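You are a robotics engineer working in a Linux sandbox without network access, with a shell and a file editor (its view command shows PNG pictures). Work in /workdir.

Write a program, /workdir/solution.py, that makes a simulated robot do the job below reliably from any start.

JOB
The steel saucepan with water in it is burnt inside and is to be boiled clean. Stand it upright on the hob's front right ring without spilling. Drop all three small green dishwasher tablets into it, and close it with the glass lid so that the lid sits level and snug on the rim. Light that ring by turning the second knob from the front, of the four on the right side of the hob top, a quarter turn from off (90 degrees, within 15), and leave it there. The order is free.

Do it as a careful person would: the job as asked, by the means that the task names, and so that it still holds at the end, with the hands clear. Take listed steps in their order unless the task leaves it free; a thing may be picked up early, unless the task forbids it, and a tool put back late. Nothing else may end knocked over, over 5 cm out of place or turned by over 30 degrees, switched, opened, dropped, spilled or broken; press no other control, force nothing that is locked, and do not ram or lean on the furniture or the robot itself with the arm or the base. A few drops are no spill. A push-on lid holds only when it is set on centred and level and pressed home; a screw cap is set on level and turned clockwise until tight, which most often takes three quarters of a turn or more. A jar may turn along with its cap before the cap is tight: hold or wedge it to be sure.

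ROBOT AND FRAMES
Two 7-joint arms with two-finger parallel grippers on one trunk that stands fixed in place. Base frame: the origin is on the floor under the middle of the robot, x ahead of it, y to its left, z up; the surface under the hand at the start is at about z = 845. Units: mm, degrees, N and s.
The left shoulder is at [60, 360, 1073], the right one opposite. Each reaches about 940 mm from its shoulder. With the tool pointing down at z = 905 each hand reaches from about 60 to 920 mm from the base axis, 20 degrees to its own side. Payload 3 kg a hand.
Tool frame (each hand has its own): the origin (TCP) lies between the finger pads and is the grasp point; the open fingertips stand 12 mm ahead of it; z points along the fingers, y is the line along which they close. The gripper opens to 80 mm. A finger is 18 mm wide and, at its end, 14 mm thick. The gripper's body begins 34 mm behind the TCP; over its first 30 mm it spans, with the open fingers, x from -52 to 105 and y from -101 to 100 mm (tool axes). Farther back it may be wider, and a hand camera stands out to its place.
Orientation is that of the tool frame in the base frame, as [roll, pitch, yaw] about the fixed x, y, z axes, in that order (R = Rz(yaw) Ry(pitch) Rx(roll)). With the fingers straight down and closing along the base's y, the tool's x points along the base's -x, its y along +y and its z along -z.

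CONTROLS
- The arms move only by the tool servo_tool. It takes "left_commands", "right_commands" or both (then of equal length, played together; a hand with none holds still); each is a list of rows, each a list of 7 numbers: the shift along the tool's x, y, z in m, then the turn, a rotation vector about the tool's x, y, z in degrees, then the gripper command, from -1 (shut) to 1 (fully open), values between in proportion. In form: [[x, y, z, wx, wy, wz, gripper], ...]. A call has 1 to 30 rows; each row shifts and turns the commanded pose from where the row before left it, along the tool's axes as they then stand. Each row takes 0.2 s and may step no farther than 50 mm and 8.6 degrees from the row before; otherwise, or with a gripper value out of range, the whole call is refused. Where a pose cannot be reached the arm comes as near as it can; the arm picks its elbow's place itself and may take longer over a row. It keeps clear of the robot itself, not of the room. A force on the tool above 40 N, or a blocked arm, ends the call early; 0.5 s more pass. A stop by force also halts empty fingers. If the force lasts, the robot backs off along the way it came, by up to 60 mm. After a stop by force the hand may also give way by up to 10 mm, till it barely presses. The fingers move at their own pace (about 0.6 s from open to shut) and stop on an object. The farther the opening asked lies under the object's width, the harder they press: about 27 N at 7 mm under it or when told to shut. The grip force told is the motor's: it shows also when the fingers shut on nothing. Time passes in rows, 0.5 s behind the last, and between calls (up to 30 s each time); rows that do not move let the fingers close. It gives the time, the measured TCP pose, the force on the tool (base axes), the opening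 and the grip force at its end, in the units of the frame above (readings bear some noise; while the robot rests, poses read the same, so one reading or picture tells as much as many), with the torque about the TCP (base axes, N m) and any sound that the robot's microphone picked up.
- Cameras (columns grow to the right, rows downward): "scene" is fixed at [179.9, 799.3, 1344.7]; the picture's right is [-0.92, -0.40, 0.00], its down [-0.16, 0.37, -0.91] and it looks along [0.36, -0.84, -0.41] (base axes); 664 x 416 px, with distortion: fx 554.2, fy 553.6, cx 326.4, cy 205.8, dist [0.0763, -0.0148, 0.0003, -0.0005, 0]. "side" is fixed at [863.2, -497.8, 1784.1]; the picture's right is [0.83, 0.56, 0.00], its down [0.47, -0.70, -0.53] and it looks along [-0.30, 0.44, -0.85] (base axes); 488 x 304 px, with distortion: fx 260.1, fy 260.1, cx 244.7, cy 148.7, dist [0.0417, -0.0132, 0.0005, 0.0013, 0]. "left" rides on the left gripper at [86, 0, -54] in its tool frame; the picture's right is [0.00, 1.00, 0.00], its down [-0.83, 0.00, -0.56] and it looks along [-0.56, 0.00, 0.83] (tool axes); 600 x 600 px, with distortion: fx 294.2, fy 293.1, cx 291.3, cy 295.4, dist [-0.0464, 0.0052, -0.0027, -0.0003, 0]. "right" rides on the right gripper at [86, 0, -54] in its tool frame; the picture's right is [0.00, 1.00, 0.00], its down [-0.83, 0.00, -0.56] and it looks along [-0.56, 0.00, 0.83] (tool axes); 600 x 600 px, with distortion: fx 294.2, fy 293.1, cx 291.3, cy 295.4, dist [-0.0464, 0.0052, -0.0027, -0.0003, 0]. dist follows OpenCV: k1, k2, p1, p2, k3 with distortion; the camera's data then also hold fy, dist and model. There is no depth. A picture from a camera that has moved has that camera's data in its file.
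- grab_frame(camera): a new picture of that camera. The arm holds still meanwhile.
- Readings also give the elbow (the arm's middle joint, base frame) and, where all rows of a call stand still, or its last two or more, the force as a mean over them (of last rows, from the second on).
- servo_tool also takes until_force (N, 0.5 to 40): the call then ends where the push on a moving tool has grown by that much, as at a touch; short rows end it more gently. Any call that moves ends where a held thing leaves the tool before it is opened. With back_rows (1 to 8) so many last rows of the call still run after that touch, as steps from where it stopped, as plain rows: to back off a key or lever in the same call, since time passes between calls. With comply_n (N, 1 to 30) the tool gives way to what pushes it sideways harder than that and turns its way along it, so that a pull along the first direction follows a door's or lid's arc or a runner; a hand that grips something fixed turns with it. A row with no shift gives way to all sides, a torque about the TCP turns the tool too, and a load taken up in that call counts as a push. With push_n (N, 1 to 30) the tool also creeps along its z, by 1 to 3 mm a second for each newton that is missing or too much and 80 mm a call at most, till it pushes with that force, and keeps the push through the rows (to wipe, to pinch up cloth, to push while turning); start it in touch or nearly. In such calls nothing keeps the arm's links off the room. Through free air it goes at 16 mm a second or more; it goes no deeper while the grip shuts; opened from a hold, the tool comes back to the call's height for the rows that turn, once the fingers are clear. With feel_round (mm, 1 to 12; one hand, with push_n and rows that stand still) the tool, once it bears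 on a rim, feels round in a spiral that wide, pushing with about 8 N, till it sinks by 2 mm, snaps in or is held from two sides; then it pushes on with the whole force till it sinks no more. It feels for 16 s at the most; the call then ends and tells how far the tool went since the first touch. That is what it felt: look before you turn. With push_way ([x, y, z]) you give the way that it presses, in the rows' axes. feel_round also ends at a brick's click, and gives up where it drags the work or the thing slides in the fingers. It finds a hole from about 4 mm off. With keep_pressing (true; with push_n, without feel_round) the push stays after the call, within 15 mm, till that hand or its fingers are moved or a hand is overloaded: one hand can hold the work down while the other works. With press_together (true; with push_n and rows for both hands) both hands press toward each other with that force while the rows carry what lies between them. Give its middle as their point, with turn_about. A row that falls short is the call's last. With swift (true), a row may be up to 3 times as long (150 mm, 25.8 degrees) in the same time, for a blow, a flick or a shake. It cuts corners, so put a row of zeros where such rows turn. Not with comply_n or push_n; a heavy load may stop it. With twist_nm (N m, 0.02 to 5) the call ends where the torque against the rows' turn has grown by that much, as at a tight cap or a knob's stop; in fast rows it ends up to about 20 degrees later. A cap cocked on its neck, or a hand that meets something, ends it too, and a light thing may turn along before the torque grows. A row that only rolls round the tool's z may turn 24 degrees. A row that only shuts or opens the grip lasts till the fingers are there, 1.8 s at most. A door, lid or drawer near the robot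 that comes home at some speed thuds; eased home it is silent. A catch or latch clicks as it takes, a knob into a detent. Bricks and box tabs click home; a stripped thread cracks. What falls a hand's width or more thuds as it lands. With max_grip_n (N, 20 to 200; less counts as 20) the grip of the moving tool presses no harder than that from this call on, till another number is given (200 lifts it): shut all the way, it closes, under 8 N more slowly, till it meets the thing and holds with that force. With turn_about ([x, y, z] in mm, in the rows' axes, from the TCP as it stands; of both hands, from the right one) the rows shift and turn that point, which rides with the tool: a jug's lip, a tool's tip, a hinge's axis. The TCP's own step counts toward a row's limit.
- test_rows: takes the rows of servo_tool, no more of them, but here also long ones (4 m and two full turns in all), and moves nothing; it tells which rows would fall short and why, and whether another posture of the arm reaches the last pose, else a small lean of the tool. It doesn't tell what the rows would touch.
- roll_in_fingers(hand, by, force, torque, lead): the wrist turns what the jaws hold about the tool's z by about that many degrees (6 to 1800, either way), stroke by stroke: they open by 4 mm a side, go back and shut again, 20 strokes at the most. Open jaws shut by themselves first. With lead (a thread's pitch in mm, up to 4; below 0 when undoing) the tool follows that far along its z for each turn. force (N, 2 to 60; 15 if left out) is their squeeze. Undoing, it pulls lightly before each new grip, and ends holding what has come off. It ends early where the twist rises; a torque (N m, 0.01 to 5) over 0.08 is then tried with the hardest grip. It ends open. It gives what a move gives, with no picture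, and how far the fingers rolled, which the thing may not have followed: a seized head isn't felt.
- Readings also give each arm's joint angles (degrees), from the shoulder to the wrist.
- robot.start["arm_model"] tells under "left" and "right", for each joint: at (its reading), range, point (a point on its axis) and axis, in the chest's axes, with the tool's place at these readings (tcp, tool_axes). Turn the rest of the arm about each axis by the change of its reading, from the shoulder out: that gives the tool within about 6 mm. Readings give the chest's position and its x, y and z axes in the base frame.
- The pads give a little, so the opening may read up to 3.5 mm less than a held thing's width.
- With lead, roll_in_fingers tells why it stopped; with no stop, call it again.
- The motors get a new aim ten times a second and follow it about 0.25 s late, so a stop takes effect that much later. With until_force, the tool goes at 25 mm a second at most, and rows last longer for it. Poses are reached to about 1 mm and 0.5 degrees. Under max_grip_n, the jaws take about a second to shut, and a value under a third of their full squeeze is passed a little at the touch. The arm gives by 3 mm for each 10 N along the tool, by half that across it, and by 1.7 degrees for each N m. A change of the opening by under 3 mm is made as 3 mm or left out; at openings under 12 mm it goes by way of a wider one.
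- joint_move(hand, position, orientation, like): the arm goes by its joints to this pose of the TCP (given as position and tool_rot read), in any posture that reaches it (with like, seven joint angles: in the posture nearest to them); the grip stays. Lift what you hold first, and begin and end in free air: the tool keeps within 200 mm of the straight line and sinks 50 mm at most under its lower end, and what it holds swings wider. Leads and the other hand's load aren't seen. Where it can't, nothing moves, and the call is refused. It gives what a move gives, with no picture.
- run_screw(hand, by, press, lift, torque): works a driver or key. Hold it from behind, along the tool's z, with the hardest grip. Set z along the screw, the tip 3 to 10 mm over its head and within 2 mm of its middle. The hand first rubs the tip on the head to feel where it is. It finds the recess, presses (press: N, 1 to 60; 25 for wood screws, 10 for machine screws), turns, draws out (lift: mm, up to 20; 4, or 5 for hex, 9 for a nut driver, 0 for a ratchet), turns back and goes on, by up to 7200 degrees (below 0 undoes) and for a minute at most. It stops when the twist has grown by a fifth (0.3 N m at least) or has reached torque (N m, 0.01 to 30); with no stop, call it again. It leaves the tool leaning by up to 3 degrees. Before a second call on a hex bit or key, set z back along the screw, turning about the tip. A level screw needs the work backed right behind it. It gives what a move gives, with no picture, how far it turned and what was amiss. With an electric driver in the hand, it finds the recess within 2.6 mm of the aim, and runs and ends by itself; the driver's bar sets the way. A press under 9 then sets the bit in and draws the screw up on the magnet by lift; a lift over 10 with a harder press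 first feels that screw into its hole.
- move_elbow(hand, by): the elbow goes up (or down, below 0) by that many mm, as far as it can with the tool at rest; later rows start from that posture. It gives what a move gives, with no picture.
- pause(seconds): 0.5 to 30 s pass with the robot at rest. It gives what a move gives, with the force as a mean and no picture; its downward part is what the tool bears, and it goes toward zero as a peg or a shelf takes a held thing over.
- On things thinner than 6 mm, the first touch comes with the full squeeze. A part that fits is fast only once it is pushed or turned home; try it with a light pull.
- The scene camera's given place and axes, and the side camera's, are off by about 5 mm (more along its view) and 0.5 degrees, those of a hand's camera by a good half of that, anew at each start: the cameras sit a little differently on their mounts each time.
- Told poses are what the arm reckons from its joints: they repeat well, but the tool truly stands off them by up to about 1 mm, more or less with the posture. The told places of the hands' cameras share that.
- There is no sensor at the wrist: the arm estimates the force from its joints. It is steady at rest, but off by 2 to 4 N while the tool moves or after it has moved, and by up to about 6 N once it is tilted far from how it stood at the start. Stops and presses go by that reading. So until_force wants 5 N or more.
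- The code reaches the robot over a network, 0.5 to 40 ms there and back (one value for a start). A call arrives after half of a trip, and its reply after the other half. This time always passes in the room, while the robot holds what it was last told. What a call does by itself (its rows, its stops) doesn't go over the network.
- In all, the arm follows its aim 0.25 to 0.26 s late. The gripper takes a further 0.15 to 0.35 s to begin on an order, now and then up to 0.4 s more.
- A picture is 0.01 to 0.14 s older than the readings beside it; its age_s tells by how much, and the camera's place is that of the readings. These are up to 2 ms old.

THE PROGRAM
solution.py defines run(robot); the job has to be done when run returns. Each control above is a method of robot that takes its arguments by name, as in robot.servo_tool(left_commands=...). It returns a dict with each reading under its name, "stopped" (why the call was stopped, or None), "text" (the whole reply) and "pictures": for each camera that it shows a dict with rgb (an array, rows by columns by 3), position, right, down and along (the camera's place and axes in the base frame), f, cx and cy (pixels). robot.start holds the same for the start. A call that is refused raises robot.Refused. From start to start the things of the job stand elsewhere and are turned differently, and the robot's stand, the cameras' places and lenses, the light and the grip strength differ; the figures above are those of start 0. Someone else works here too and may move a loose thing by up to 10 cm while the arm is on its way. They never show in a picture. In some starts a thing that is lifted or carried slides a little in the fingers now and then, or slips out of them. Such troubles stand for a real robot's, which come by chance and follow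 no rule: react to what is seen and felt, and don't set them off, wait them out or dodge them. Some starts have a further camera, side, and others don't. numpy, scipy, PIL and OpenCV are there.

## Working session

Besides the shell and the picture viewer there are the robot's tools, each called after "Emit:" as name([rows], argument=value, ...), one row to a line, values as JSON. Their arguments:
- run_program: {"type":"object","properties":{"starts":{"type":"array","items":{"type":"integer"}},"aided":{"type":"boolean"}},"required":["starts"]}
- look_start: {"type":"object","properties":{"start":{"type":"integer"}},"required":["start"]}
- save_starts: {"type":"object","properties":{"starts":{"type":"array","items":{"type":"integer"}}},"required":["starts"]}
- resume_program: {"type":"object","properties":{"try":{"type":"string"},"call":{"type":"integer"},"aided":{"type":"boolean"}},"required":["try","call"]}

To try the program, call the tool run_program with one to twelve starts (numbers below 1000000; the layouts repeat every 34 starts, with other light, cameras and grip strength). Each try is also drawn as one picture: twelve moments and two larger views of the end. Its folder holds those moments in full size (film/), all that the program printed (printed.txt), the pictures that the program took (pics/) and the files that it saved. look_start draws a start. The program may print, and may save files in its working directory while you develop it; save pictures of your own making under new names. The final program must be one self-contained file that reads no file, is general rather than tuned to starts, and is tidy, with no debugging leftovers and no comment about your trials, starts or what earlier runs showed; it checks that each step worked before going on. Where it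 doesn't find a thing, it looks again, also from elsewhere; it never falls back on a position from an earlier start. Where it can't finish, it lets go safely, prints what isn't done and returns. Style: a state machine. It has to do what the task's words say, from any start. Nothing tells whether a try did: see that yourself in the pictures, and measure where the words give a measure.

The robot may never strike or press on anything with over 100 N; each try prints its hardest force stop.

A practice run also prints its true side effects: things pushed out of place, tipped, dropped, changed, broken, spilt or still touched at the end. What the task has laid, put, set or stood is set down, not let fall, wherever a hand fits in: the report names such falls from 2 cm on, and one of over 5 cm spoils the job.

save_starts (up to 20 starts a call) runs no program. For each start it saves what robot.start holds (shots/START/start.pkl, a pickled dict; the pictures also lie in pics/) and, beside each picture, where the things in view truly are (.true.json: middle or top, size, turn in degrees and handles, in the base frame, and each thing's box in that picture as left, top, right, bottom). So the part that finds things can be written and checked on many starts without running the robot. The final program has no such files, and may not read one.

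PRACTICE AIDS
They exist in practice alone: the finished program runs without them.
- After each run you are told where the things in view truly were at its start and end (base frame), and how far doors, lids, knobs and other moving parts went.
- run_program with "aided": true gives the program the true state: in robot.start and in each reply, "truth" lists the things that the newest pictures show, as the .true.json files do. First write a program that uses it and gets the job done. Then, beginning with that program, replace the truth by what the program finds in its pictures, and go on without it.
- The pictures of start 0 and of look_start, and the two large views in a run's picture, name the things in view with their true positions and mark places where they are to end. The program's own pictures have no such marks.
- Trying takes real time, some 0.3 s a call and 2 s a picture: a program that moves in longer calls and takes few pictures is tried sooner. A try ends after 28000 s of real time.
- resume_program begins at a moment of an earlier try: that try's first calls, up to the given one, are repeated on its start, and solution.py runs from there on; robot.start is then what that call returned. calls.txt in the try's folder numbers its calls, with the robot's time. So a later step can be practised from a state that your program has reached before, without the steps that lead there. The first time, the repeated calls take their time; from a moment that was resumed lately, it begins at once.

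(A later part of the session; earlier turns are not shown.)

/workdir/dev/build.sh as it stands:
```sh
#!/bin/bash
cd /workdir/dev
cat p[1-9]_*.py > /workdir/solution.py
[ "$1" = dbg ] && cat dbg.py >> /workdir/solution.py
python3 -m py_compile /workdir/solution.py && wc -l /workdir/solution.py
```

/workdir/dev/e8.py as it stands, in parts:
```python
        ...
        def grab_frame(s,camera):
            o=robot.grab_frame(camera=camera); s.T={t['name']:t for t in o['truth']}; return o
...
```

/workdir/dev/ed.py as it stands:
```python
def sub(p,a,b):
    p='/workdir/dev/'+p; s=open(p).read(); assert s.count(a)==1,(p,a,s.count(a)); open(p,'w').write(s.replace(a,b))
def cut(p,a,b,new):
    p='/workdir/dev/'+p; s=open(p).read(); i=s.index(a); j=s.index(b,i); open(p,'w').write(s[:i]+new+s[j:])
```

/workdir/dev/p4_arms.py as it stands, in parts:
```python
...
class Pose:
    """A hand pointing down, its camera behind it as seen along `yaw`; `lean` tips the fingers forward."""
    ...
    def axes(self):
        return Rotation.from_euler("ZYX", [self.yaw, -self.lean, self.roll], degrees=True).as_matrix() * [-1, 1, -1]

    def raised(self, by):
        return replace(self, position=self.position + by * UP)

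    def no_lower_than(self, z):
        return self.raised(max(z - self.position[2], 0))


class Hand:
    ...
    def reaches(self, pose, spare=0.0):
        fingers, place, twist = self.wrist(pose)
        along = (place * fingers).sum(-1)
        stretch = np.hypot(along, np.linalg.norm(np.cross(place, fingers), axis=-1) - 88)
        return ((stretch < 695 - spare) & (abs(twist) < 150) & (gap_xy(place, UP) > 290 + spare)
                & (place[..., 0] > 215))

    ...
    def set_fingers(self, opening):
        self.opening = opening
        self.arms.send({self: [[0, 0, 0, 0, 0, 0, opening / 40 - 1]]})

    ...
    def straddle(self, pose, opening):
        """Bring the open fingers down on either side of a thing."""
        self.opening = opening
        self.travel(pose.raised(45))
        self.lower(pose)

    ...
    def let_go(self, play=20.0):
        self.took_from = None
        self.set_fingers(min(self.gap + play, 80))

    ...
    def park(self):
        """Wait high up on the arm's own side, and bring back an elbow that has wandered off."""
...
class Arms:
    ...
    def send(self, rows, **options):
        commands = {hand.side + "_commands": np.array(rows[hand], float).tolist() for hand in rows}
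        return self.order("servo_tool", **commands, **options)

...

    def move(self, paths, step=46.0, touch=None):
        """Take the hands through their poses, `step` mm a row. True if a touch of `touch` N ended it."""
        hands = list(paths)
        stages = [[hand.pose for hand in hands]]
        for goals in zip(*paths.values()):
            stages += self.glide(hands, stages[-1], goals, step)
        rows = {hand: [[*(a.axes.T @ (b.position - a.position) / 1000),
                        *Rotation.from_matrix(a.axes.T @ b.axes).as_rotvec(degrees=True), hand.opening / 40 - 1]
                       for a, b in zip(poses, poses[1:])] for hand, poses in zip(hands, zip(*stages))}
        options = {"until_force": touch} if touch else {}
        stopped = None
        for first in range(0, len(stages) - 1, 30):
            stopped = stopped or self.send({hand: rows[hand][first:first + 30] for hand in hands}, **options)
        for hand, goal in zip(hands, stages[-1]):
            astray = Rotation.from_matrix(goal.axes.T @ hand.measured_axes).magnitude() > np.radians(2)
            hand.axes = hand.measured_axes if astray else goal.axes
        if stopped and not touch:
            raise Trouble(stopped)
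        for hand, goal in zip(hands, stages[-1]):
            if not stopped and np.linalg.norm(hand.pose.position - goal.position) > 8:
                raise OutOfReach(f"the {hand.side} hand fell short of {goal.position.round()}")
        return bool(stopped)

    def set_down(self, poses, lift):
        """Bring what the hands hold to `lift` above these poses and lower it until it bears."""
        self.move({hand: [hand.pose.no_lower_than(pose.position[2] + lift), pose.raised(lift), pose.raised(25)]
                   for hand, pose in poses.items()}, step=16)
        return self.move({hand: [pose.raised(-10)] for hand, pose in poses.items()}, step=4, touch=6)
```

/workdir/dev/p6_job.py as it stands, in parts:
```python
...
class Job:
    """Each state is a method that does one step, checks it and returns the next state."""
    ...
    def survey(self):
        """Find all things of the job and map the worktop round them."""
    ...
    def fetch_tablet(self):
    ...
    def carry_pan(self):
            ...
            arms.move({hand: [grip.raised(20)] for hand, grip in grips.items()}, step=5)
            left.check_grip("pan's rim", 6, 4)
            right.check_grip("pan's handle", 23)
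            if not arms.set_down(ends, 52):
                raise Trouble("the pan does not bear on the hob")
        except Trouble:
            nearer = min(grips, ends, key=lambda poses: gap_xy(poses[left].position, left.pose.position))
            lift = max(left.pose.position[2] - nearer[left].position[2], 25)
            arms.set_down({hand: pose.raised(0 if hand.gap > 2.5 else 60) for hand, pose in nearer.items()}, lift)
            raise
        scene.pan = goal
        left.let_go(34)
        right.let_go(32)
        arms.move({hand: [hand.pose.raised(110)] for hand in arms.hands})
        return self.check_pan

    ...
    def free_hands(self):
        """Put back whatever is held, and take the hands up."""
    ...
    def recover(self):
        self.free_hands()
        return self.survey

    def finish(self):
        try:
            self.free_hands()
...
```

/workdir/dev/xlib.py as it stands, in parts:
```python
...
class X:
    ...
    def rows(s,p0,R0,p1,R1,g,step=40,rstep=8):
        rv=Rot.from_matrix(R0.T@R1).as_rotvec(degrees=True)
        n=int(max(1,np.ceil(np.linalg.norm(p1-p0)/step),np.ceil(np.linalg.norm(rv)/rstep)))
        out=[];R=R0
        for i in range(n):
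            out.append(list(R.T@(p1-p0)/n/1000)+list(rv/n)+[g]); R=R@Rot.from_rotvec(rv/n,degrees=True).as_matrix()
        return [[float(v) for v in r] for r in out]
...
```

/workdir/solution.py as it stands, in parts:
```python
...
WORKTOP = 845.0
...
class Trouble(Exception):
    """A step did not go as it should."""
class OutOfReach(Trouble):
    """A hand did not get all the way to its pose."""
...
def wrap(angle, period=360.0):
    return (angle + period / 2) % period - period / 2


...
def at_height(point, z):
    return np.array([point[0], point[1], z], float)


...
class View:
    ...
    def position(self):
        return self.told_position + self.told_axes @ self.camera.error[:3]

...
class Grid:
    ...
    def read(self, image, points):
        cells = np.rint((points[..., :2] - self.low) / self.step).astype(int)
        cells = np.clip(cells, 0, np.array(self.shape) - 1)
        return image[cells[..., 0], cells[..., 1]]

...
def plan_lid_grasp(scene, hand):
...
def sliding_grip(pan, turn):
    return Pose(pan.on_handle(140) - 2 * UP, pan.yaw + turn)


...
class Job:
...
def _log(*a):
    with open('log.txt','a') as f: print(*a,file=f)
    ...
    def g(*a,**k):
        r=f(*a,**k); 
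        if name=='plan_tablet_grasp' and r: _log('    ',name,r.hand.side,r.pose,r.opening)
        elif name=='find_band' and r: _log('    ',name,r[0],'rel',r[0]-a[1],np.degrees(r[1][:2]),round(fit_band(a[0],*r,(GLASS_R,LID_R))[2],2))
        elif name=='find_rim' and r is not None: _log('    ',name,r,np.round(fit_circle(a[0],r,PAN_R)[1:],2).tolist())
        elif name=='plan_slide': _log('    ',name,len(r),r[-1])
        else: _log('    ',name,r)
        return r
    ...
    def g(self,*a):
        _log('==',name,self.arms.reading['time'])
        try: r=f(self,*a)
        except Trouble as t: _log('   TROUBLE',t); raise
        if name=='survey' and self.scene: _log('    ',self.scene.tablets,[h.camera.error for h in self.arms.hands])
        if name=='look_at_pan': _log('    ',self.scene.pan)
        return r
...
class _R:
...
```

```bash
cd /workdir/dev; python3 - <<'E'
from ed import *
cut('p4_arms.py','    def move(self, paths','@@' if 0 else '        hands = list(paths)','''    def play(self, paths, step, options):
        """Send the rows that take the hands through their poses; returns why they were stopped, if they were."""
''')
s=open('p4_arms.py').read(); s=s[:s.index('        options = {"until_force"')]+'''        stopped = None
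        for first in range(0, len(stages) - 1, 30):
            stopped = stopped or self.send({hand: rows[hand][first:first + 30] for hand in hands}, **options)
        for hand, goal in zip(hands, stages[-1]):
            astray = np.degrees(Rotation.from_matrix(goal.axes.T @ hand.measured_axes).magnitude())
            hand.axes = hand.measured_axes if astray > (1 if hand.opening > 50 else 2) else goal.axes
        return stopped

    def move(self, paths, step=46.0, touch=None):
        """Take the hands through their poses, `step` mm a row. True if a touch of `touch` N ended it."""
        for _ in range(2):
            stopped = self.play(paths, step, {"until_force": touch} if touch else {})
            if stopped and not touch:
                raise Trouble(stopped)
            paths = {hand: poses[-1:] for hand, poses in paths.items()}
            short = [hand for hand, (goal,) in paths.items() if np.linalg.norm(hand.pose.position - goal.position) > 8]
            if stopped or not short:
                return bool(stopped)
        raise OutOfReach(f"the {short[0].side} hand fell short of {paths[short[0]][0].position.round()}")

    def set_down(self, poses, lift, touch=6):
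        """Bring what the hands hold to `lift` above these poses and lower it until it bears."""
        self.move({hand: [hand.pose.no_lower_than(pose.position[2] + lift), pose.raised(lift), pose.raised(25)]
                   for hand, pose in poses.items()}, step=16)
        return self.move({hand: [pose.raised(-10)] for hand, pose in poses.items()}, step=4, touch=touch)


'''
open('p4_arms.py','w').write(s)
sub('p6_job.py','''            arms.set_down({hand: pose.raised(0 if hand.gap > 2.5 else 60) for hand, pose in nearer.items()}, lift)
''','''            places = {hand: pose.raised(0 if hand.gap > 2.5 else 60) for hand, pose in nearer.items()}
            arms.set_down(places, lift, touch=12)
''')
sub('p6_job.py','''        self.free_hands()
        return self.survey
''','''        self.free_hands()
        for hand in self.arms.hands:
            hand.park()
        return self.survey
''')
E
cat > f3.py <<'E'
import copy
def _things(robot,names=('dishwasher tablet',)):
    return [(t['name'],t['centre'],t.get('tilt')) for t in robot.grab_frame(camera='scene')['truth'] if t['name'] in names]
def _resume(job):
    orig=job.survey
    def first(): job.survey=orig; return job.choose
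    job.survey=first; job.run()
def _tumble(job,robot):
    spots=[t.top.copy() for t in job.scene.tablets]
    for k in range(3):
        if not job.scene.tablets: break
        if job.fetch_tablet()!=job.drop_tablet: continue
        h=next(h for h in job.arms.hands if h.took_from); g=h.took_from
        p=g.position+[25,0,0]
        try: h.move(g.raised(200),Pose(at_height(p,WORKTOP+(215,190,170)[k]),g.yaw,(48,-40,55)[k]))
        except Trouble as t: _log('T',t)
        h.let_go(30); h.move(g.raised(230))
    _log('FAULT now',_things(robot)); job.recover(); job.run()
def _shift(job,robot,dpan,dtab,dlid):
    sc=job.scene; arms=job.arms; old=(copy.deepcopy(sc.pan),list(sc.tablets))
    if job.fetch_tablet()==job.drop_tablet:
        h=next(h for h in arms.hands if h.took_from); g=h.took_from
        arms.set_down({h:replace(g,position=g.position+dtab)},120); h.let_go(15); h.move(h.pose.raised(100)); h.park()
    h=arms.right; arms.left.park(); g=sliding_grip(sc.pan,180 if h.reaches(sliding_grip(sc.pan,180)) else 0)
    h.straddle(g,56); h.set_fingers(0); h.move(replace(g,position=g.position+dpan),step=8); h.let_go(35); h.move(h.pose.raised(80)); h.park()
    h=arms.left; g=plan_lid_grasp(sc,h); h.straddle(g,70); h.set_fingers(0); arms.set_down({h:replace(g,position=g.position+dlid)},30,); h.let_go(30); h.move(h.pose.raised(80))
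    sc.pan,sc.tablets=old
    _log('FAULT now',_things(robot,('dishwasher tablet','saucepan','saucepan lid'))); _resume(job)
def run(robot):
    job=Job(_R(robot)); job.survey(); ring=job.scene.hob.ring; pan=job.scene.pan
    if abs(wrap(pan.yaw+90))>30: return _tumble(job,robot)
    if ring[1]<270: return _shift(job,robot,np.array([-20.,-80,0]),np.array([0.,-90,0]),np.array([0.,-90,-12]))
    _shift(job,robot,np.array([70.,-50,0]),np.array([30.,-80,0]),np.array([-60.,-50,-8]))
E
./build.sh dbg; cat f3.py >> ../solution.py; python3 -m py_compile ../solution.py
```

```text
1356 /workdir/solution.py
```

Emit:
run_program(starts=[9,14,16,11,22], aided=true)

```text
start 9: the program ran to its end; ended at 447 s after 199 calls; force stops 0; side effects: dw tablet on the floor; picture: runs/023_start9/film.png
truly, at the start (base frame, mm): saucepan middle [531.0, -388.0, 894.0], turned -13.0 degrees; front right ring top [593.0, 297.0, 893.0], turned -90.0 degrees; dishwasher tablet middle [470.0, 52.0, 852.0], turned -157.0 degrees; dishwasher tablet middle [436.0, -88.0, 852.0], turned 15.0 degrees; dishwasher tablet middle [335.0, -171.0, 852.0], turned -6.0 degrees; saucepan lid middle [650.0, -21.0, 894.0], turned -90.0 degrees; front right hob knob middle [674.0, 124.0, 864.0], turned to 0.0 degrees (shut 0.0, open 160.0); front left hob knob middle [593.0, 124.0, 864.0], turned to 0.0 degrees (shut 0.0, open 160.0); medium burner cap middle [593.0, 297.0, 878.0], turned -90.0 degrees; steel trivet middle [651.0, -21.0, 855.0], turned -90.0 degrees; back left hob knob middle [754.0, 124.0, 864.0], turned to 0.0 degrees (shut 0.0, open 160.0); pan support middle [712.0, 298.0, 871.0], turned -90.0 degrees; mug middle [640.0, -610.0, 892.0], turned -120.0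 degrees; back right hob knob middle [834.0, 124.0, 864.0], turned to 0.0 degrees (shut 0.0, open 160.0); small burner cap middle [834.0, 301.0, 878.0], turned -90.0 degrees; kettle lid middle [904.0, -234.0, 982.0], turned 110.0 degrees
truly, at the end (base frame, mm): saucepan middle [543.0, 227.0, 942.0], turned -125.0 degrees; front right ring top [593.0, 297.0, 893.0], turned -90.0 degrees; dishwasher tablet middle [-659.0, 656.0, 7.0], turned 102.0 degrees; dishwasher tablet middle [625.0, 297.0, 905.0], turned -89.0 degrees; saucepan lid middle [591.0, 295.0, 1009.0], turned -87.0 degrees; front right hob knob middle [674.0, 124.0, 864.0], turned to 88.8 degrees (shut 0.0, open 160.0); large burner cap middle [591.0, 527.0, 878.0], turned -90.0 degrees; mug middle [640.0, -610.0, 892.0], turned -120.0 degrees; pan support middle [712.0, 525.0, 871.0], turned -90.0 degrees; medium burner cap middle [593.0, 297.0, 878.0], turned -90.0 degrees; oven timer dial middle [419.0, 567.0, 756.0], turned to 0.0 degrees (shut 0.0, open 270.0); cereal bowl middle [650.0, -780.0, 879.0], turned -90.0 degrees; oven mode dial middle [419.0, 403.0, 756.0], turned to 0.0 degrees (shut 0.0, open 200.0)
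truly, parts that move: front right hob knob turns from 0 (shut) to 160 (open) degrees: 0 at the start, 0 to 88.8 on the way, 88.8 at the end; front left hob knob turns from 0 (shut) to 160 (open) degrees: 0 at the start, 0 to 0 on the way, 0 at the end; back left hob knob turns from 0 (shut) to 160 (open) degrees: 0 at the start, 0 to 0 on the way, 0 at the end; back right hob knob turns from 0 (shut) to 160 (open) degrees: 0 at the start, 0 to 0 on the way, 0 at the end; hood visor slides from 0 (shut) to 140 (open) mm: 0 at the start, 0 to 0 on the way, 0 at the end; ignition button slides from 0 (shut) to 3 (open) mm: -0 at the start, -0 to -0 on the way, -0 at the end; oven timer dial turns from 0 (shut) to 270 (open) degrees: 0 at the start, 0 to 0 on the way, 0 at the end; oven mode dial turns from 0 (shut) to 200 (open) degrees: 0 at the start, 0 to 0 on the way, 0 at the end
Not done: three tablets in the pan

start 14: the program ran to its end; ended at 548 s after 243 calls; force stops 0; side effects: none; picture: runs/023_start14/film.png
truly, at the start (base frame, mm): saucepan middle [507.0, -387.0, 894.0], turned -2.0 degrees; front right ring top [593.0, 297.0, 893.0], turned -90.0 degrees; dishwasher tablet middle [511.0, -132.0, 852.0], turned 80.0 degrees; dishwasher tablet middle [547.0, -246.0, 852.0], turned -114.0 degrees; dishwasher tablet middle [695.0, -190.0, 852.0], turned 99.0 degrees; saucepan lid middle [650.0, -21.0, 894.0], turned -90.0 degrees; front right hob knob middle [674.0, 124.0, 864.0], turned to 0.0 degrees (shut 0.0, open 160.0); front left hob knob middle [593.0, 124.0, 864.0], turned to 0.0 degrees (shut 0.0, open 160.0); mug middle [640.0, -610.0, 892.0], turned -120.0 degrees; steel trivet middle [651.0, -21.0,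 855.0], turned -90.0 degrees; back left hob knob middle [754.0, 124.0, 864.0], turned to 0.0 degrees (shut 0.0, open 160.0); medium burner cap middle [593.0, 297.0, 878.0], turned -90.0 degrees; top drawer middle [558.0, -410.0, 737.0], slid to 0.0 (shut 0.0, open 475.0)
truly, at the end (base frame, mm): saucepan middle [478.0, -375.0, 894.0], turned -79.0 degrees; front right ring top [593.0, 297.0, 893.0], turned -90.0 degrees; dishwasher tablet middle [477.0, -319.0, 857.0], turned -171.0 degrees; dishwasher tablet middle [572.0, -164.0, 858.0], turned -112.0 degrees; dishwasher tablet middle [724.0, -90.0, 870.0], turned 87.0 degrees; saucepan lid middle [650.0, -21.0, 894.0], turned -90.0 degrees; front right hob knob middle [674.0, 124.0, 864.0], turned to 0.0 degrees (shut 0.0, open 160.0); large burner cap middle [591.0, 527.0, 878.0], turned -90.0 degrees; mug middle [640.0, -610.0, 892.0], turned -120.0 degrees; pan support middle [712.0, 525.0, 871.0], turned -90.0 degrees; medium burner cap middle [593.0, 297.0, 878.0], turned -90.0 degrees; cereal bowl middle [650.0, -780.0, 879.0], turned -90.0 degrees
truly, parts that move: front right hob knob turns from 0 (shut) to 160 (open) degrees: 0 at the start, 0 to 0 on the way, 0 at the end; front left hob knob turns from 0 (shut) to 160 (open) degrees: 0 at the start, 0 to 0 on the way, 0 at the end; back left hob knob turns from 0 (shut) to 160 (open) degrees: 0 at the start, 0 to 0 on the way, 0 at the end; top drawer slides from 0 (shut) to 475 (open) mm: 0 at the start, 0 to 0 on the way, 0 at the end; back right hob knob turns from 0 (shut) to 160 (open) degrees: 0 at the start, 0 to 0 on the way, 0 at the end; ignition button slides from 0 (shut) to 3 (open) mm: -0 at the start, -0 to -0 on the way, -0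 at the end; second drawer slides from 0 (shut) to 475 (open) mm: 0 at the start, 0 to 0 on the way, 0 at the end; oven mode dial turns from 0 (shut) to 200 (open) degrees: 0 at the start, 0 to 0 on the way, 0 at the end
slide_pan: sliding the pan does not help
slide_pan: sliding the pan does not help
drop_tablet: the left hand cannot look at [ 463. -359.  930.]
slide_pan: sliding the pan does not help
slide_pan: sliding the pan does not help
Not done: three tablets in the pan, pan on the ring, ring lit, lid on

start 16: the program ran to its end; ended at 440 s after 211 calls; force stops 0; side effects: none; picture: runs/023_start16/film.png
truly, at the start (base frame, mm): saucepan middle [564.0, -388.0, 894.0], turned -172.0 degrees; front right ring top [643.0, 247.0, 893.0], turned -90.0 degrees; dishwasher tablet middle [483.0, -22.0, 852.0], turned 63.0 degrees; dishwasher tablet middle [423.0, -213.0, 852.0], turned 61.0 degrees; dishwasher tablet middle [555.0, -141.0, 852.0], turned -170.0 degrees; saucepan lid middle [700.0, -71.0, 894.0], turned -90.0 degrees; front right hob knob middle [724.0, 74.0, 864.0], turned to 0.0 degrees (shut 0.0, open 160.0); medium burner cap middle [643.0, 247.0, 878.0], turned -90.0 degrees; hood visor middle [823.0, 319.0, 1523.0], slid to 0.0 (shut 0.0, open 140.0); mug middle [690.0, -660.0, 892.0], turned -120.0 degrees; front left hob knob middle [643.0, 74.0, 864.0], turned to 0.0 degrees (shut 0.0, open 160.0); pan support middle [762.0, 248.0, 871.0], turned -90.0 degrees; top drawer middle [608.0, -460.0, 737.0], slid to 0.0 (shut 0.0, open 475.0); back left hob knob middle [804.0, 74.0, 864.0], turned to 0.0 degrees (shut 0.0, open 160.0)
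truly, at the end (base frame, mm): saucepan middle [443.0, -461.0, 894.0], turned -109.0 degrees; front right ring top [643.0, 247.0, 893.0], turned -90.0 degrees; dishwasher tablet middle [468.0, -396.0, 857.0], turned -111.0 degrees; dishwasher tablet middle [571.0, -282.0, 852.0], turned 61.0 degrees; dishwasher tablet middle [583.0, -2.0, 858.0], turned 139.0 degrees; saucepan lid middle [700.0, -71.0, 894.0], turned -90.0 degrees; front right hob knob middle [724.0, 74.0, 864.0], turned to 0.0 degrees (shut 0.0, open 160.0); large burner cap middle [641.0, 477.0, 878.0], turned -90.0 degrees; mug middle [690.0, -660.0, 892.0], turned -120.0 degrees; oven timer dial middle [469.0, 517.0, 756.0], turned to 0.0 degrees (shut 0.0, open 270.0); pan support middle [762.0, 475.0, 871.0], turned -90.0 degrees
truly, parts that move: front right hob knob turns from 0 (shut) to 160 (open) degrees: 0 at the start, 0 to 0 on the way, 0 at the end; hood visor slides from 0 (shut) to 140 (open) mm: 0 at the start, 0 to 0 on the way, 0 at the end; front left hob knob turns from 0 (shut) to 160 (open) degrees: 0 at the start, 0 to 0 on the way, 0 at the end; top drawer slides from 0 (shut) to 475 (open) mm: 0 at the start, 0 to 0 on the way, 0 at the end; back left hob knob turns from 0 (shut) to 160 (open) degrees: 0 at the start, 0 to 0 on the way, 0 at the end; oven temperature dial turns from 0 (shut) to 260 (open) degrees: 0 at the start, 0 to 0 on the way, 0 at the end; oven mode dial turns from 0 (shut) to 200 (open) degrees: 0 at the start, 0 to 0 on the way, 0 at the end; back right hob knob turns from 0 (shut) to 160 (open) degrees: 0 at the start, 0 to 0 on the way, 0 at the end
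slide_pan: sliding the pan does not help
slide_pan: sliding the pan does not help
slide_pan: sliding the pan does not help
slide_pan: sliding the pan does not help
slide_pan: sliding the pan does not help
Not done: three tablets in the pan, pan on the ring, ring lit, lid on

start 11: the program ran to its end; ended at 429 s after 194 calls; force stops 0; side effects: none; picture: runs/023_start11/film.png
truly, at the start (base frame, mm): saucepan middle [600.0, -383.0, 894.0], turned -90.0 degrees; front right ring top [593.0, 247.0, 893.0], turned -90.0 degrees; dishwasher tablet middle [427.0, -138.0, 852.0], turned -31.0 degrees; dishwasher tablet middle [447.0, -284.0, 852.0], turned 165.0 degrees; dishwasher tablet middle [384.0, -353.0, 852.0], turned -76.0 degrees; saucepan lid middle [650.0, -71.0, 894.0], turned -90.0 degrees; front right hob knob middle [674.0, 74.0, 864.0], turned to 0.0 degrees (shut 0.0, open 160.0); front left hob knob middle [593.0, 74.0, 864.0], turned to 0.0 degrees (shut 0.0, open 160.0); medium burner cap middle [593.0, 247.0, 878.0], turned -90.0 degrees
truly, at the end (base frame, mm): saucepan middle [538.0, 173.0, 942.0], turned -124.0 degrees; front right ring top [593.0, 247.0, 893.0], turned -90.0 degrees; dishwasher tablet middle [621.0, 242.0, 905.0], turned -178.0 degrees; dishwasher tablet middle [565.0, 292.0, 905.0], turned 153.0 degrees; dishwasher tablet middle [585.0, 204.0, 905.0], turned -25.0 degrees; saucepan lid middle [585.0, 241.0, 1009.0], turned -75.0 degrees; front right hob knob middle [674.0, 74.0, 864.0], turned to 88.7 degrees (shut 0.0, open 160.0); large burner cap middle [591.0, 477.0, 878.0], turned -90.0 degrees; mug middle [640.0, -660.0, 892.0], turned -120.0 degrees; pan support middle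 [712.0, 475.0, 871.0], turned -90.0 degrees; medium burner cap middle [593.0, 247.0, 878.0], turned -90.0 degrees
truly, parts that move: front right hob knob turns from 0 (shut) to 160 (open) degrees: 0 at the start, 0 to 88.7 on the way, 88.7 at the end; front left hob knob turns from 0 (shut) to 160 (open) degrees: 0 at the start, 0 to 0 on the way, 0 at the end; back left hob knob turns from 0 (shut) to 160 (open) degrees: 0 at the start, 0 to 0 on the way, 0 at the end; back right hob knob turns from 0 (shut) to 160 (open) degrees: 0 at the start, 0 to 0 on the way, 0 at the end; ignition button slides from 0 (shut) to 3 (open) mm: -0 at the start, -0 to -0 on the way, -0 at the end
fetch_lid: the left hand does not hold the lid's knob: its fingers are 0 mm apart
The job is done.

start 22: the program ran to its end; ended at 424 s after 200 calls; force stops 0; side effects: none; picture: runs/023_start22/film.png
truly, at the start (base frame, mm): saucepan middle [600.0, -333.0, 894.0], turned -90.0 degrees; front right ring top [593.0, 297.0, 893.0], turned -90.0 degrees; dishwasher tablet middle [513.0, -126.0, 852.0], turned -122.0 degrees; dishwasher tablet middle [382.0, -205.0, 852.0], turned 125.0 degrees; dishwasher tablet middle [434.0, -244.0, 852.0], turned -171.0 degrees; saucepan lid middle [650.0, -21.0, 894.0], turned -90.0 degrees; front right hob knob middle [674.0, 124.0, 864.0], turned to 0.0 degrees (shut 0.0, open 160.0); medium burner cap middle [593.0, 297.0, 878.0], turned -90.0 degrees; front left hob knob middle [593.0, 124.0, 864.0], turned to 0.0 degrees (shut 0.0, open 160.0); pan support middle [712.0, 298.0, 871.0], turned -90.0 degrees; back left hob knob middle [754.0, 124.0, 864.0], turned to 0.0 degrees (shut 0.0, open 160.0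); back right hob knob middle [834.0, 124.0, 864.0], turned to 0.0 degrees (shut 0.0, open 160.0); small burner cap middle [834.0, 301.0, 878.0], turned -90.0 degrees; steel trivet middle [651.0, -21.0, 855.0], turned -90.0 degrees; ignition button middle [900.0, 124.0, 859.0], slid to -0.0 (shut 0.0, open 3.0); kettle lid middle [904.0, -234.0, 982.0], turned 110.0 degrees
truly, at the end (base frame, mm): saucepan middle [525.0, -414.0, 894.0], turned -104.0 degrees; front right ring top [593.0, 297.0, 893.0], turned -90.0 degrees; dishwasher tablet middle [513.0, -126.0, 852.0], turned -122.0 degrees; dishwasher tablet middle [522.0, -353.0, 857.0], turned 166.0 degrees; dishwasher tablet middle [580.0, -298.0, 857.0], turned 119.0 degrees; saucepan lid middle [593.0, -71.0, 894.0], turned -86.0 degrees; front right hob knob middle [674.0, 124.0, 864.0], turned to 0.0 degrees (shut 0.0, open 160.0); large burner cap middle [591.0, 527.0, 878.0], turned -90.0 degrees; mug middle [640.0, -610.0, 892.0], turned -120.0 degrees; pan support middle [712.0, 525.0, 871.0], turned -90.0 degrees; medium burner cap middle [593.0, 297.0, 878.0], turned -90.0 degrees; oven timer dial middle [419.0, 567.0, 756.0], turned to 0.0 degrees (shut 0.0, open 270.0); cereal bowl middle [650.0, -780.0, 879.0], turned -90.0 degrees; oven mode dial middle [419.0, 403.0, 756.0], turned to 0.0 degrees (shut 0.0, open 200.0)
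truly, parts that move: front right hob knob turns from 0 (shut) to 160 (open) degrees: 0 at the start, 0 to 0 on the way, 0 at the end; front left hob knob turns from 0 (shut) to 160 (open) degrees: 0 at the start, 0 to 0 on the way, 0 at the end; back left hob knob turns from 0 (shut) to 160 (open) degrees: 0 at the start, 0 to 0 on the way, 0 at the end; back right hob knob turns from 0 (shut) to 160 (open) degrees: 0 at the start, 0 to 0 on the way, 0 at the end; ignition button slides from 0 (shut) to 3 (open) mm: -0 at the start, -0 to -0 on the way, -0 at the end; oven timer dial turns from 0 (shut) to 270 (open) degrees: 0 at the start, 0 to 0 on the way, 0 at the end; oven mode dial turns from 0 (shut) to 200 (open) degrees: 0 at the start, 0 to 0 on the way, 0 at the end; top drawer slides from 0 (shut) to 475 (open) mm: 0 at the start, 0 to 0 on the way, 0 at the end
slide_pan: sliding the pan does not help
slide_pan: sliding the pan does not help
slide_pan: sliding the pan does not help
slide_pan: sliding the pan does not help
slide_pan: sliding the pan does not help
Not done: three tablets in the pan, pan on the ring, ring lit, lid on
```

```bash
cd /workdir; ls; ls dev runs; wc -l dev/p*.py; cat dev/build.sh
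```

```text
__pycache__
dev
pics
runs
shots
solution.py
start0
summ.py
dev:
build.sh
cal008.pkl
cp.py
dbg.py
dv.py
e1.py
e2.py
e3.py
e4.py
e5.py
e6.py
e7.py
e8.py
e9.py
ed.py
f1.py
f2.py
f3.py
mkfault.py
mont.py
mv.py
p1_head.py
p2_view.py
p3_find.py
p4_arms.py
p5_plan.py
p6_job.py
st.py
sv.py
sv12.pkl
sv14.pkl
sv19.pkl
sv2.pkl
sv25.pkl
sv9.pkl
t.py
t2.py
vis0.py
xlib.py

runs:
003_start0
004_start0
005_start0
006_start0
007_start0
008_start12
008_start14
008_start19
008_start2
008_start25
008_start9
009_start3
010_start0
010_start21
010_start9
011_start0
012_start0
013_start0
014_start1
014_start21
014_start5
014_start9
015_start10
015_start11
015_start13
015_start15
015_start4
015_start6
015_start7
015_start8
016_start7
017_start7
018_start4
019_start36
019_start37
019_start46
019_start48
019_start50
019_start51
019_start52
019_start54
019_start56
019_start57
019_start7
019_start8
020_start0
020_start1
020_start10
020_start11
020_start2
020_start3
020_start4
020_start5
020_start6
020_start7
020_start8
020_start9
021_start3
022_start1
022_start10
022_start11
022_start12
022_start13
022_start3
022_start4
022_start5
022_start9
023_start11
023_start14
023_start16
023_start22
023_start9
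   75 dev/p1_head.py
  255 dev/p2_view.py
  202 dev/p3_find.py
  214 dev/p4_arms.py
  190 dev/p5_plan.py
  378 dev/p6_job.py
 1314 total
#!/bin/bash
cd /workdir/dev
cat p[1-9]_*.py > /workdir/solution.py
[ "$1" = dbg ] && cat dbg.py >> /workdir/solution.py
python3 -m py_compile /workdir/solution.py && wc -l /workdir/solution.py
```

```bash
cd /workdir; cat dev/p1_head.py dev/p2_view.py
```

```text
"""Boil the saucepan clean: tablets in, ring lit, pan on the ring, lid on.

All places come from the two hand cameras. Lengths are mm, angles degrees, and
heights in the constants are above the worktop.
"""
import itertools
from collections import Counter
from contextlib import suppress
from dataclasses import dataclass, replace

import cv2
import numpy as np
from scipy import ndimage
from scipy.optimize import least_squares
from scipy.signal import fftconvolve
from scipy.spatial.transform import Rotation

WORKTOP = 845.0
CRUISE_LOW = WORKTOP + 150          # at this z a hand clears the pan on the worktop,
CRUISE_HIGH = WORKTOP + 235         # and at this one the pan on the hob

PAN_R, PAN_WALL_R, PAN_H = 88.7, 81.5, 93.0
HANDLE_END, HANDLE_H = 265.0, 85.0
TABLET_W, TABLET_L, TABLET_H = 26.0, 36.0, 14.0
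TABLET_GRIP = 24.0, 15.0            # the fingers' gap on a tablet, whichever side it lies on: middle and spread
LID_R, GLASS_R, LID_KNOB_R = 89.5, 78.3, 20.0
LID_GRIP = 43.0                     # the lid knob's middle above the lid's steel band
LID_REST = 32.0                     # that band while the lid lies on its trivet
LID_SEAT = 5.0                      # that band above the rim while the lid is on
BURNER_R, BURNER_H, SUPPORT_H = 36.0, 35.0, 48.0
BURNER_ASIDE = 173.0                # from the foremost knob to the front right burner
KNOB_R, KNOB_BASE_H, KNOB_TOP_H, KNOB_PITCH = 19.5, 20.0, 33.0, 80.5

ELBOW_UP = [-12, -25, -12, 129, -5, 76, -22]     # the joint angles of a parked arm
UP = np.array([0.0, 0.0, 1.0])


class Trouble(Exception):
    """A step did not go as it should."""


class OutOfReach(Trouble):
    """A hand did not get all the way to its pose."""


def unit(angle):
    """Horizontal unit vector(s) at this angle from the base's x."""
    a = np.radians(angle)
    return np.stack([np.cos(a), np.sin(a), np.zeros_like(a)], -1)


def bearing(vector):
    return np.degrees(np.arctan2(vector[..., 1], vector[..., 0]))


def wrap(angle, period=360.0):
    return (angle + period / 2) % period - period / 2


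def spin(vector, angle):
    return Rotation.from_euler("z", angle, degrees=True).apply(vector)


def tilt(normal):
    return np.degrees(np.arctan2(np.hypot(normal[0], normal[1]), normal[2]))


def at_height(point, z):
    return np.array([point[0], point[1], z], float)


def gap_xy(a, b):
    return np.hypot(a[..., 0] - b[..., 0], a[..., 1] - b[..., 1])


# ---------------------------------------------------------------- pictures

class Camera:
    """What is learnt about a hand camera: its mounting error and its colour cast."""

    def __init__(self):
        self.error = np.zeros(6)    # shift (mm) and turn (degrees) in its own axes
        self.white = np.ones(3, np.float32)


class View:
    """One picture of a hand camera, with the geometry to measure in it."""

    def __init__(self, picture, camera, finger_gap):
        self.camera = camera
        self.raw = np.asarray(picture["rgb"], np.float32) + 4
        self.told_position = np.asarray(picture["position"], float)
        self.told_axes = np.array([picture[k] for k in ("right", "down", "along")], float).T
        self.focal = np.array([picture["f"], picture.get("fy", picture["f"])])
        self.centre = np.array([picture["cx"], picture["cy"]])
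        self.dist = np.asarray(picture.get("dist", np.zeros(5)), float)
        rows, cols = np.indices(self.raw.shape[:2])
        x, y = (cols - self.centre[0]) / self.focal[0], (rows - self.centre[1]) / self.focal[1]
        between_fingers = (abs(x) < finger_gap / 200 - 0.06) & (y < 0.68)
        self.clear = ((y < 0.25) | between_fingers).astype(np.float32)

    @property
    def rgb(self):
        return self.raw / self.camera.white

    @property
    def position(self):
        return self.told_position + self.told_axes @ self.camera.error[:3]

    @property
    def axes(self):
        return self.told_axes @ Rotation.from_rotvec(self.camera.error[3:], degrees=True).as_matrix()

    def project(self, points):
        local = (np.asarray(points, float) - self.position) @ self.axes
        depth = np.maximum(local[..., 2], 1e-3)
        x, y = np.clip(local[..., 0] / depth, -2, 2), np.clip(local[..., 1] / depth, -2, 2)
        k1, k2, p1, p2, k3 = self.dist
        r = x * x + y * y
        s = 1 + r * (k1 + r * (k2 + r * k3))
        bent = np.stack([x * s + 2 * p1 * x * y + p2 * (r + 2 * x * x),
                         y * s + p1 * (r + 2 * y * y) + 2 * p2 * x * y], -1)
        return self.centre + self.focal * bent

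    def rays(self, pixels):
        bent = (np.asarray(pixels, float).reshape(-1, 1, 2) - self.centre) / self.focal
        flat = cv2.undistortPoints(bent, np.eye(3), self.dist).reshape(-1, 2)
        return np.c_[flat, np.ones(len(flat))] @ self.axes.T

    def on_level(self, pixels, z):
        rays = self.rays(pixels)
        return self.position + rays * ((z - self.position[2]) / rays[:, 2])[:, None]

    def sample(self, points):
        """Colours at a 2-D array of points, and where the picture shows them."""
        pixels = self.project(points).astype(np.float32)
        colours = cv2.remap(self.rgb, pixels, None, cv2.INTER_LINEAR, borderMode=cv2.BORDER_REPLICATE)
        return colours, cv2.remap(self.clear, pixels, None, cv2.INTER_LINEAR) > 0.99


class Grid:
    """A level raster over a part of the base frame; rows run along x."""

    def __init__(self, low, high, step):
        self.low, self.step = np.array(low[:2], float), step
        axes = [np.arange(low[k], high[k], step) for k in (0, 1)]
        self.xy = np.stack(np.meshgrid(*axes, indexing="ij"), -1)
        self.shape = self.xy.shape[:2]

    @classmethod
    def around(cls, point, reach, step):
        return cls(np.asarray(point[:2]) - reach, np.asarray(point[:2]) + reach, step)

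    def points(self, z):
        return np.dstack([self.xy, np.full(self.shape, z)])

    def read(self, image, points):
        cells = np.rint((points[..., :2] - self.low) / self.step).astype(int)
        cells = np.clip(cells, 0, np.array(self.shape) - 1)
        return image[cells[..., 0], cells[..., 1]]

    def best(self, score, z):
        cell = np.unravel_index(np.argmax(score), self.shape)
        return at_height(self.xy[cell], z), score[cell]

    def peaks(self, score, z, count):
        cells = np.argwhere((score == ndimage.maximum_filter(score, 3)) & (score > 0))
        return [at_height(self.xy[tuple(cell)], z) for cell in cells[np.argsort(-score[tuple(cells.T)])[:count]]]


def woodiness(rgb):
    """1 on the orange worktop, 0 on grey, green and black things."""
    red, green, blue = np.moveaxis(np.log(rgb + 4), -1, 0)
    return np.clip((red - blue - 0.3) / 0.35, 0, 1) * np.clip((red - green - 0.05) / 0.12, 0, 1)


def greenness(rgb):
    red, green, blue = np.moveaxis(np.log(rgb), -1, 0)
    return np.minimum(green - red + 0.04, (green - blue) * 0.6)


def edge_directions(rgb, seen):
    """Edges as complex numbers: twice their normal's angle, 1 long where they are distinct."""
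    tone = cv2.GaussianBlur(np.log(rgb + 10), (0, 0), 0.8)
    gx, gy = np.gradient(tone, axis=(0, 1))
    field = ((gx + 1j * gy) ** 2).sum(-1) / ((gx ** 2 + gy ** 2).sum(-1) + 0.012)
    return field * ndimage.binary_erosion(seen, iterations=2)


def ring_kernel(inner, outer, step):
    """Mean over an annulus, and the doubled radial direction in it."""
    n = int(outer / step) + 2
    offsets = (np.arange(-n, n + 1)[:, None] + 1j * np.arange(-n, n + 1)) * step
    weight = np.clip(np.minimum(abs(offsets) - inner, outer - abs(offsets)) / step + 0.5, 0, 1)
    return weight / weight.sum(), np.exp(2j * np.angle(offsets))


def ring_mean(image, grid, inner, outer):
    return fftconvolve(image, ring_kernel(inner, outer, grid.step)[0], "same")


def circle_score(view, grid, z, radius):
    """For each cell: the share of a circle round it that runs along edges."""
    weight, radial = ring_kernel(radius - grid.step, radius + grid.step, grid.step)
    return fftconvolve(edge_directions(*view.sample(grid.points(z))), weight * radial.conj(), "same").real


def disc_score(view, grid, z, radius):
    """For each cell: how well a black disc on a lighter ground fits there."""
    rgb, seen = view.sample(grid.points(z))
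    dark = np.clip((0.6 - rgb.mean(-1) / np.median(view.rgb.mean(-1))) / 0.25, 0, 1) * seen
    disc = ring_mean(dark, grid, -1, radius - 3) - ring_mean(dark, grid, radius + 4, radius + 16)
    return np.maximum(disc, 0) * (ring_mean(seen, grid, -1, radius + 6) > 0.98)


def block_score(view, grid, z, length, width):
    """For each cell: the share of a rectangle round it, turned any way, that runs along edges."""
    edges = edge_directions(*view.sample(grid.points(z)))
    offsets = np.arange(-length, length + 1, grid.step)
    scores = []
    for turn in np.exp(1j * np.radians(np.arange(0, 180, 6))):
        local = (offsets[:, None] + 1j * offsets) / turn
        along, across = abs(local.real) - length / 2, abs(local.imag) - width / 2
        ends, sides = (abs(along) < 1.5) & (across < -2), (abs(across) < 1.5) & (along < -2)
        shares = [fftconvolve(edges, part / part.sum() / turn ** 2, "same").real for part in (ends, sides)]
        scores.append(np.minimum(shares[0], -shares[1]))
    return np.max(scores, axis=0)


def edge_points(view, centre, radius, reach, normal=UP):
    """Pixels of the sharpest edge within `reach` of a circle, and their share of all looked for."""
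    first = np.cross([0, 1, 0], normal)
    first /= np.linalg.norm(first)
    turn = np.linspace(0, 2 * np.pi, 120, endpoint=False)[:, None]
    spokes = np.cos(turn) * first + np.sin(turn) * np.cross(normal, first)
    radii = radius + np.arange(-reach - 1, reach + 1.01, 0.2)
    rgb, seen = view.sample(centre + spokes[:, None] * radii[:, None])
    tone = ndimage.gaussian_filter(np.log(rgb + 10), (0.6, 2, 0), order=(0, 1, 0), mode=("wrap", "nearest", "nearest"))
    slope = np.linalg.norm(tone, axis=-1) / 0.2
    peak = slope.argmax(1)
    good = seen.all(1) & (peak > 2) & (peak < len(radii) - 3) & (slope.max(1) > 0.05)
    return view.project(centre + spokes[good] * radii[peak[good], None]), good.mean()


def fit_circle(view, centre, radius):
    """Refine a level circle in one view: (centre, radius, share of it that lies on an edge)."""
    centre = np.array(centre, float)
    for reach in (2.5, 1.5, 1.0):
        pixels, share = edge_points(view, centre, radius, reach)
        if share < 0.25:
            return centre, radius, 0.0
        points = view.on_level(pixels, centre[2])
        fit = least_squares(lambda q: gap_xy(points, q) - q[2], [*centre[:2], radius], loss="cauchy", f_scale=0.4)
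        centre[:2], radius = fit.x[:2], fit.x[2]
    return centre, radius, share * np.mean(abs(fit.fun) < 0.9)


def fit_band(view, centre, guess, radii):
    """Refine flat circles of known radii round one centre in space: (centre, normal, share on edges)."""
    def normal(q):
        return np.r_[q[3:], 1] / np.linalg.norm(np.r_[q[3:], 1])

    def misfit(q, rays, radius):
        depth = (q[:3] - view.position) @ normal(q) / (rays @ normal(q))
        return np.linalg.norm(view.position + rays * depth[:, None] - q[:3], axis=1) - radius

    pose = np.r_[centre, guess[:2] / guess[2]]
    for reach in (4, 3, 2, 1.5, 1):
        pixels, shares = zip(*(edge_points(view, pose[:3], radius, reach, normal(pose)) for radius in radii))
        if min(shares) < 0.2:
            return pose[:3], normal(pose), 0.0
        edges = view.rays(np.vstack(pixels)), np.repeat(radii, [len(found) for found in pixels])
        fit = least_squares(misfit, pose, args=edges, loss="cauchy", f_scale=0.4, x_scale=[1, 1, 1, 0.01, 0.01])
        pose = fit.x
    return pose[:3], normal(pose), np.mean(shares) * np.mean(abs(fit.fun) < 0.9)


def match_grain(first, second, grid, z):
    """Pixel pairs where two views show the same piece of wood grain."""
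    half, play = 16, 8
    plans, wood = [], True
    for view in (first, second):
        rgb, seen = view.sample(grid.points(z))
        tone = np.log(rgb[..., 1])
        plans.append(cv2.GaussianBlur(tone, (0, 0), 0.8) - cv2.GaussianBlur(tone, (0, 0), 3))
        wood = wood & seen & (woodiness(cv2.blur(rgb, (3, 3))) > 0.7)
    wood = ndimage.minimum_filter(wood, 2 * half + 6, mode="constant")
    here, there = [], []
    for row, col in np.argwhere(wood[::14, ::14]) * 14:
        top, left, size = row - half - play, col - half - play, 2 * (half + play) + 1
        window = plans[1][max(top, 0):top + size, max(left, 0):left + size]
        if window.shape != (size, size):
            continue
        patch = plans[0][row - half:row + half + 1, col - half:col + half + 1]
        match = cv2.matchTemplate(window, patch, cv2.TM_CCOEFF_NORMED)
        i, j = np.unravel_index(match.argmax(), match.shape)
        if match[i, j] < 0.55 or not (0 < i < 2 * play and 0 < j < 2 * play):
            continue
        local = match[i - 1:i + 2, j - 1:j + 2]
        slope = np.array([local[2, 1] - local[0, 1], local[1, 2] - local[1, 0]]) / 2
        mixed = (local[2, 2] + local[0, 0] - local[0, 2] - local[2, 0]) / 4
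        bend = np.array([[local[2, 1] + local[0, 1] - 2 * local[1, 1], mixed],
                         [mixed, local[1, 2] + local[1, 0] - 2 * local[1, 1]]])
        fine = -np.linalg.lstsq(bend, slope, rcond=None)[0]
        if abs(fine).max() < 1:
            here.append(at_height(grid.xy[row, col], z))
            there.append(at_height(grid.xy[row, col] + (fine + [i - play, j - play]) * grid.step, z))
    return (first.project(here), second.project(there)) if here else None


def calibrate(views, cameras, z):
    """Find the cameras' mounting errors from the grain of the worktop, at height z, seen twice."""
    grid = Grid((250, -800), (900, 350), 1.25)
    pairs = [(a, b, match_grain(a, b, grid, z)) for a, b in itertools.combinations(views, 2)]
    pairs = [pair for pair in pairs if pair[2] is not None]
    mounting = np.tile([2, 2, 3, 0.25, 0.25, 0.25], len(cameras))
    spread = np.r_[mounting, np.tile([0.4, 0.4, 0.4], len(views))]

    def misfit(values):
        for camera, error in zip(cameras, values[:len(mounting)].reshape(-1, 6)):
            camera.error = error
        arm_error = dict(zip(views, values[len(mounting):].reshape(-1, 3)))
        misses = [(a.on_level(pa, z - arm_error[a][2]) + arm_error[a] - b.on_level(pb, z - arm_error[b][2]) - arm_error[b])
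                  / np.sqrt(len(pa) + 10) * 12 for a, b, (pa, pb) in pairs]
        softened = [np.arcsinh(2 * miss[:, :2].ravel()) / 2 for miss in misses]
        return np.concatenate(softened + [values / spread])

    misfit(least_squares(misfit, np.zeros(len(spread)), x_scale=spread, max_nfev=25).x)
```

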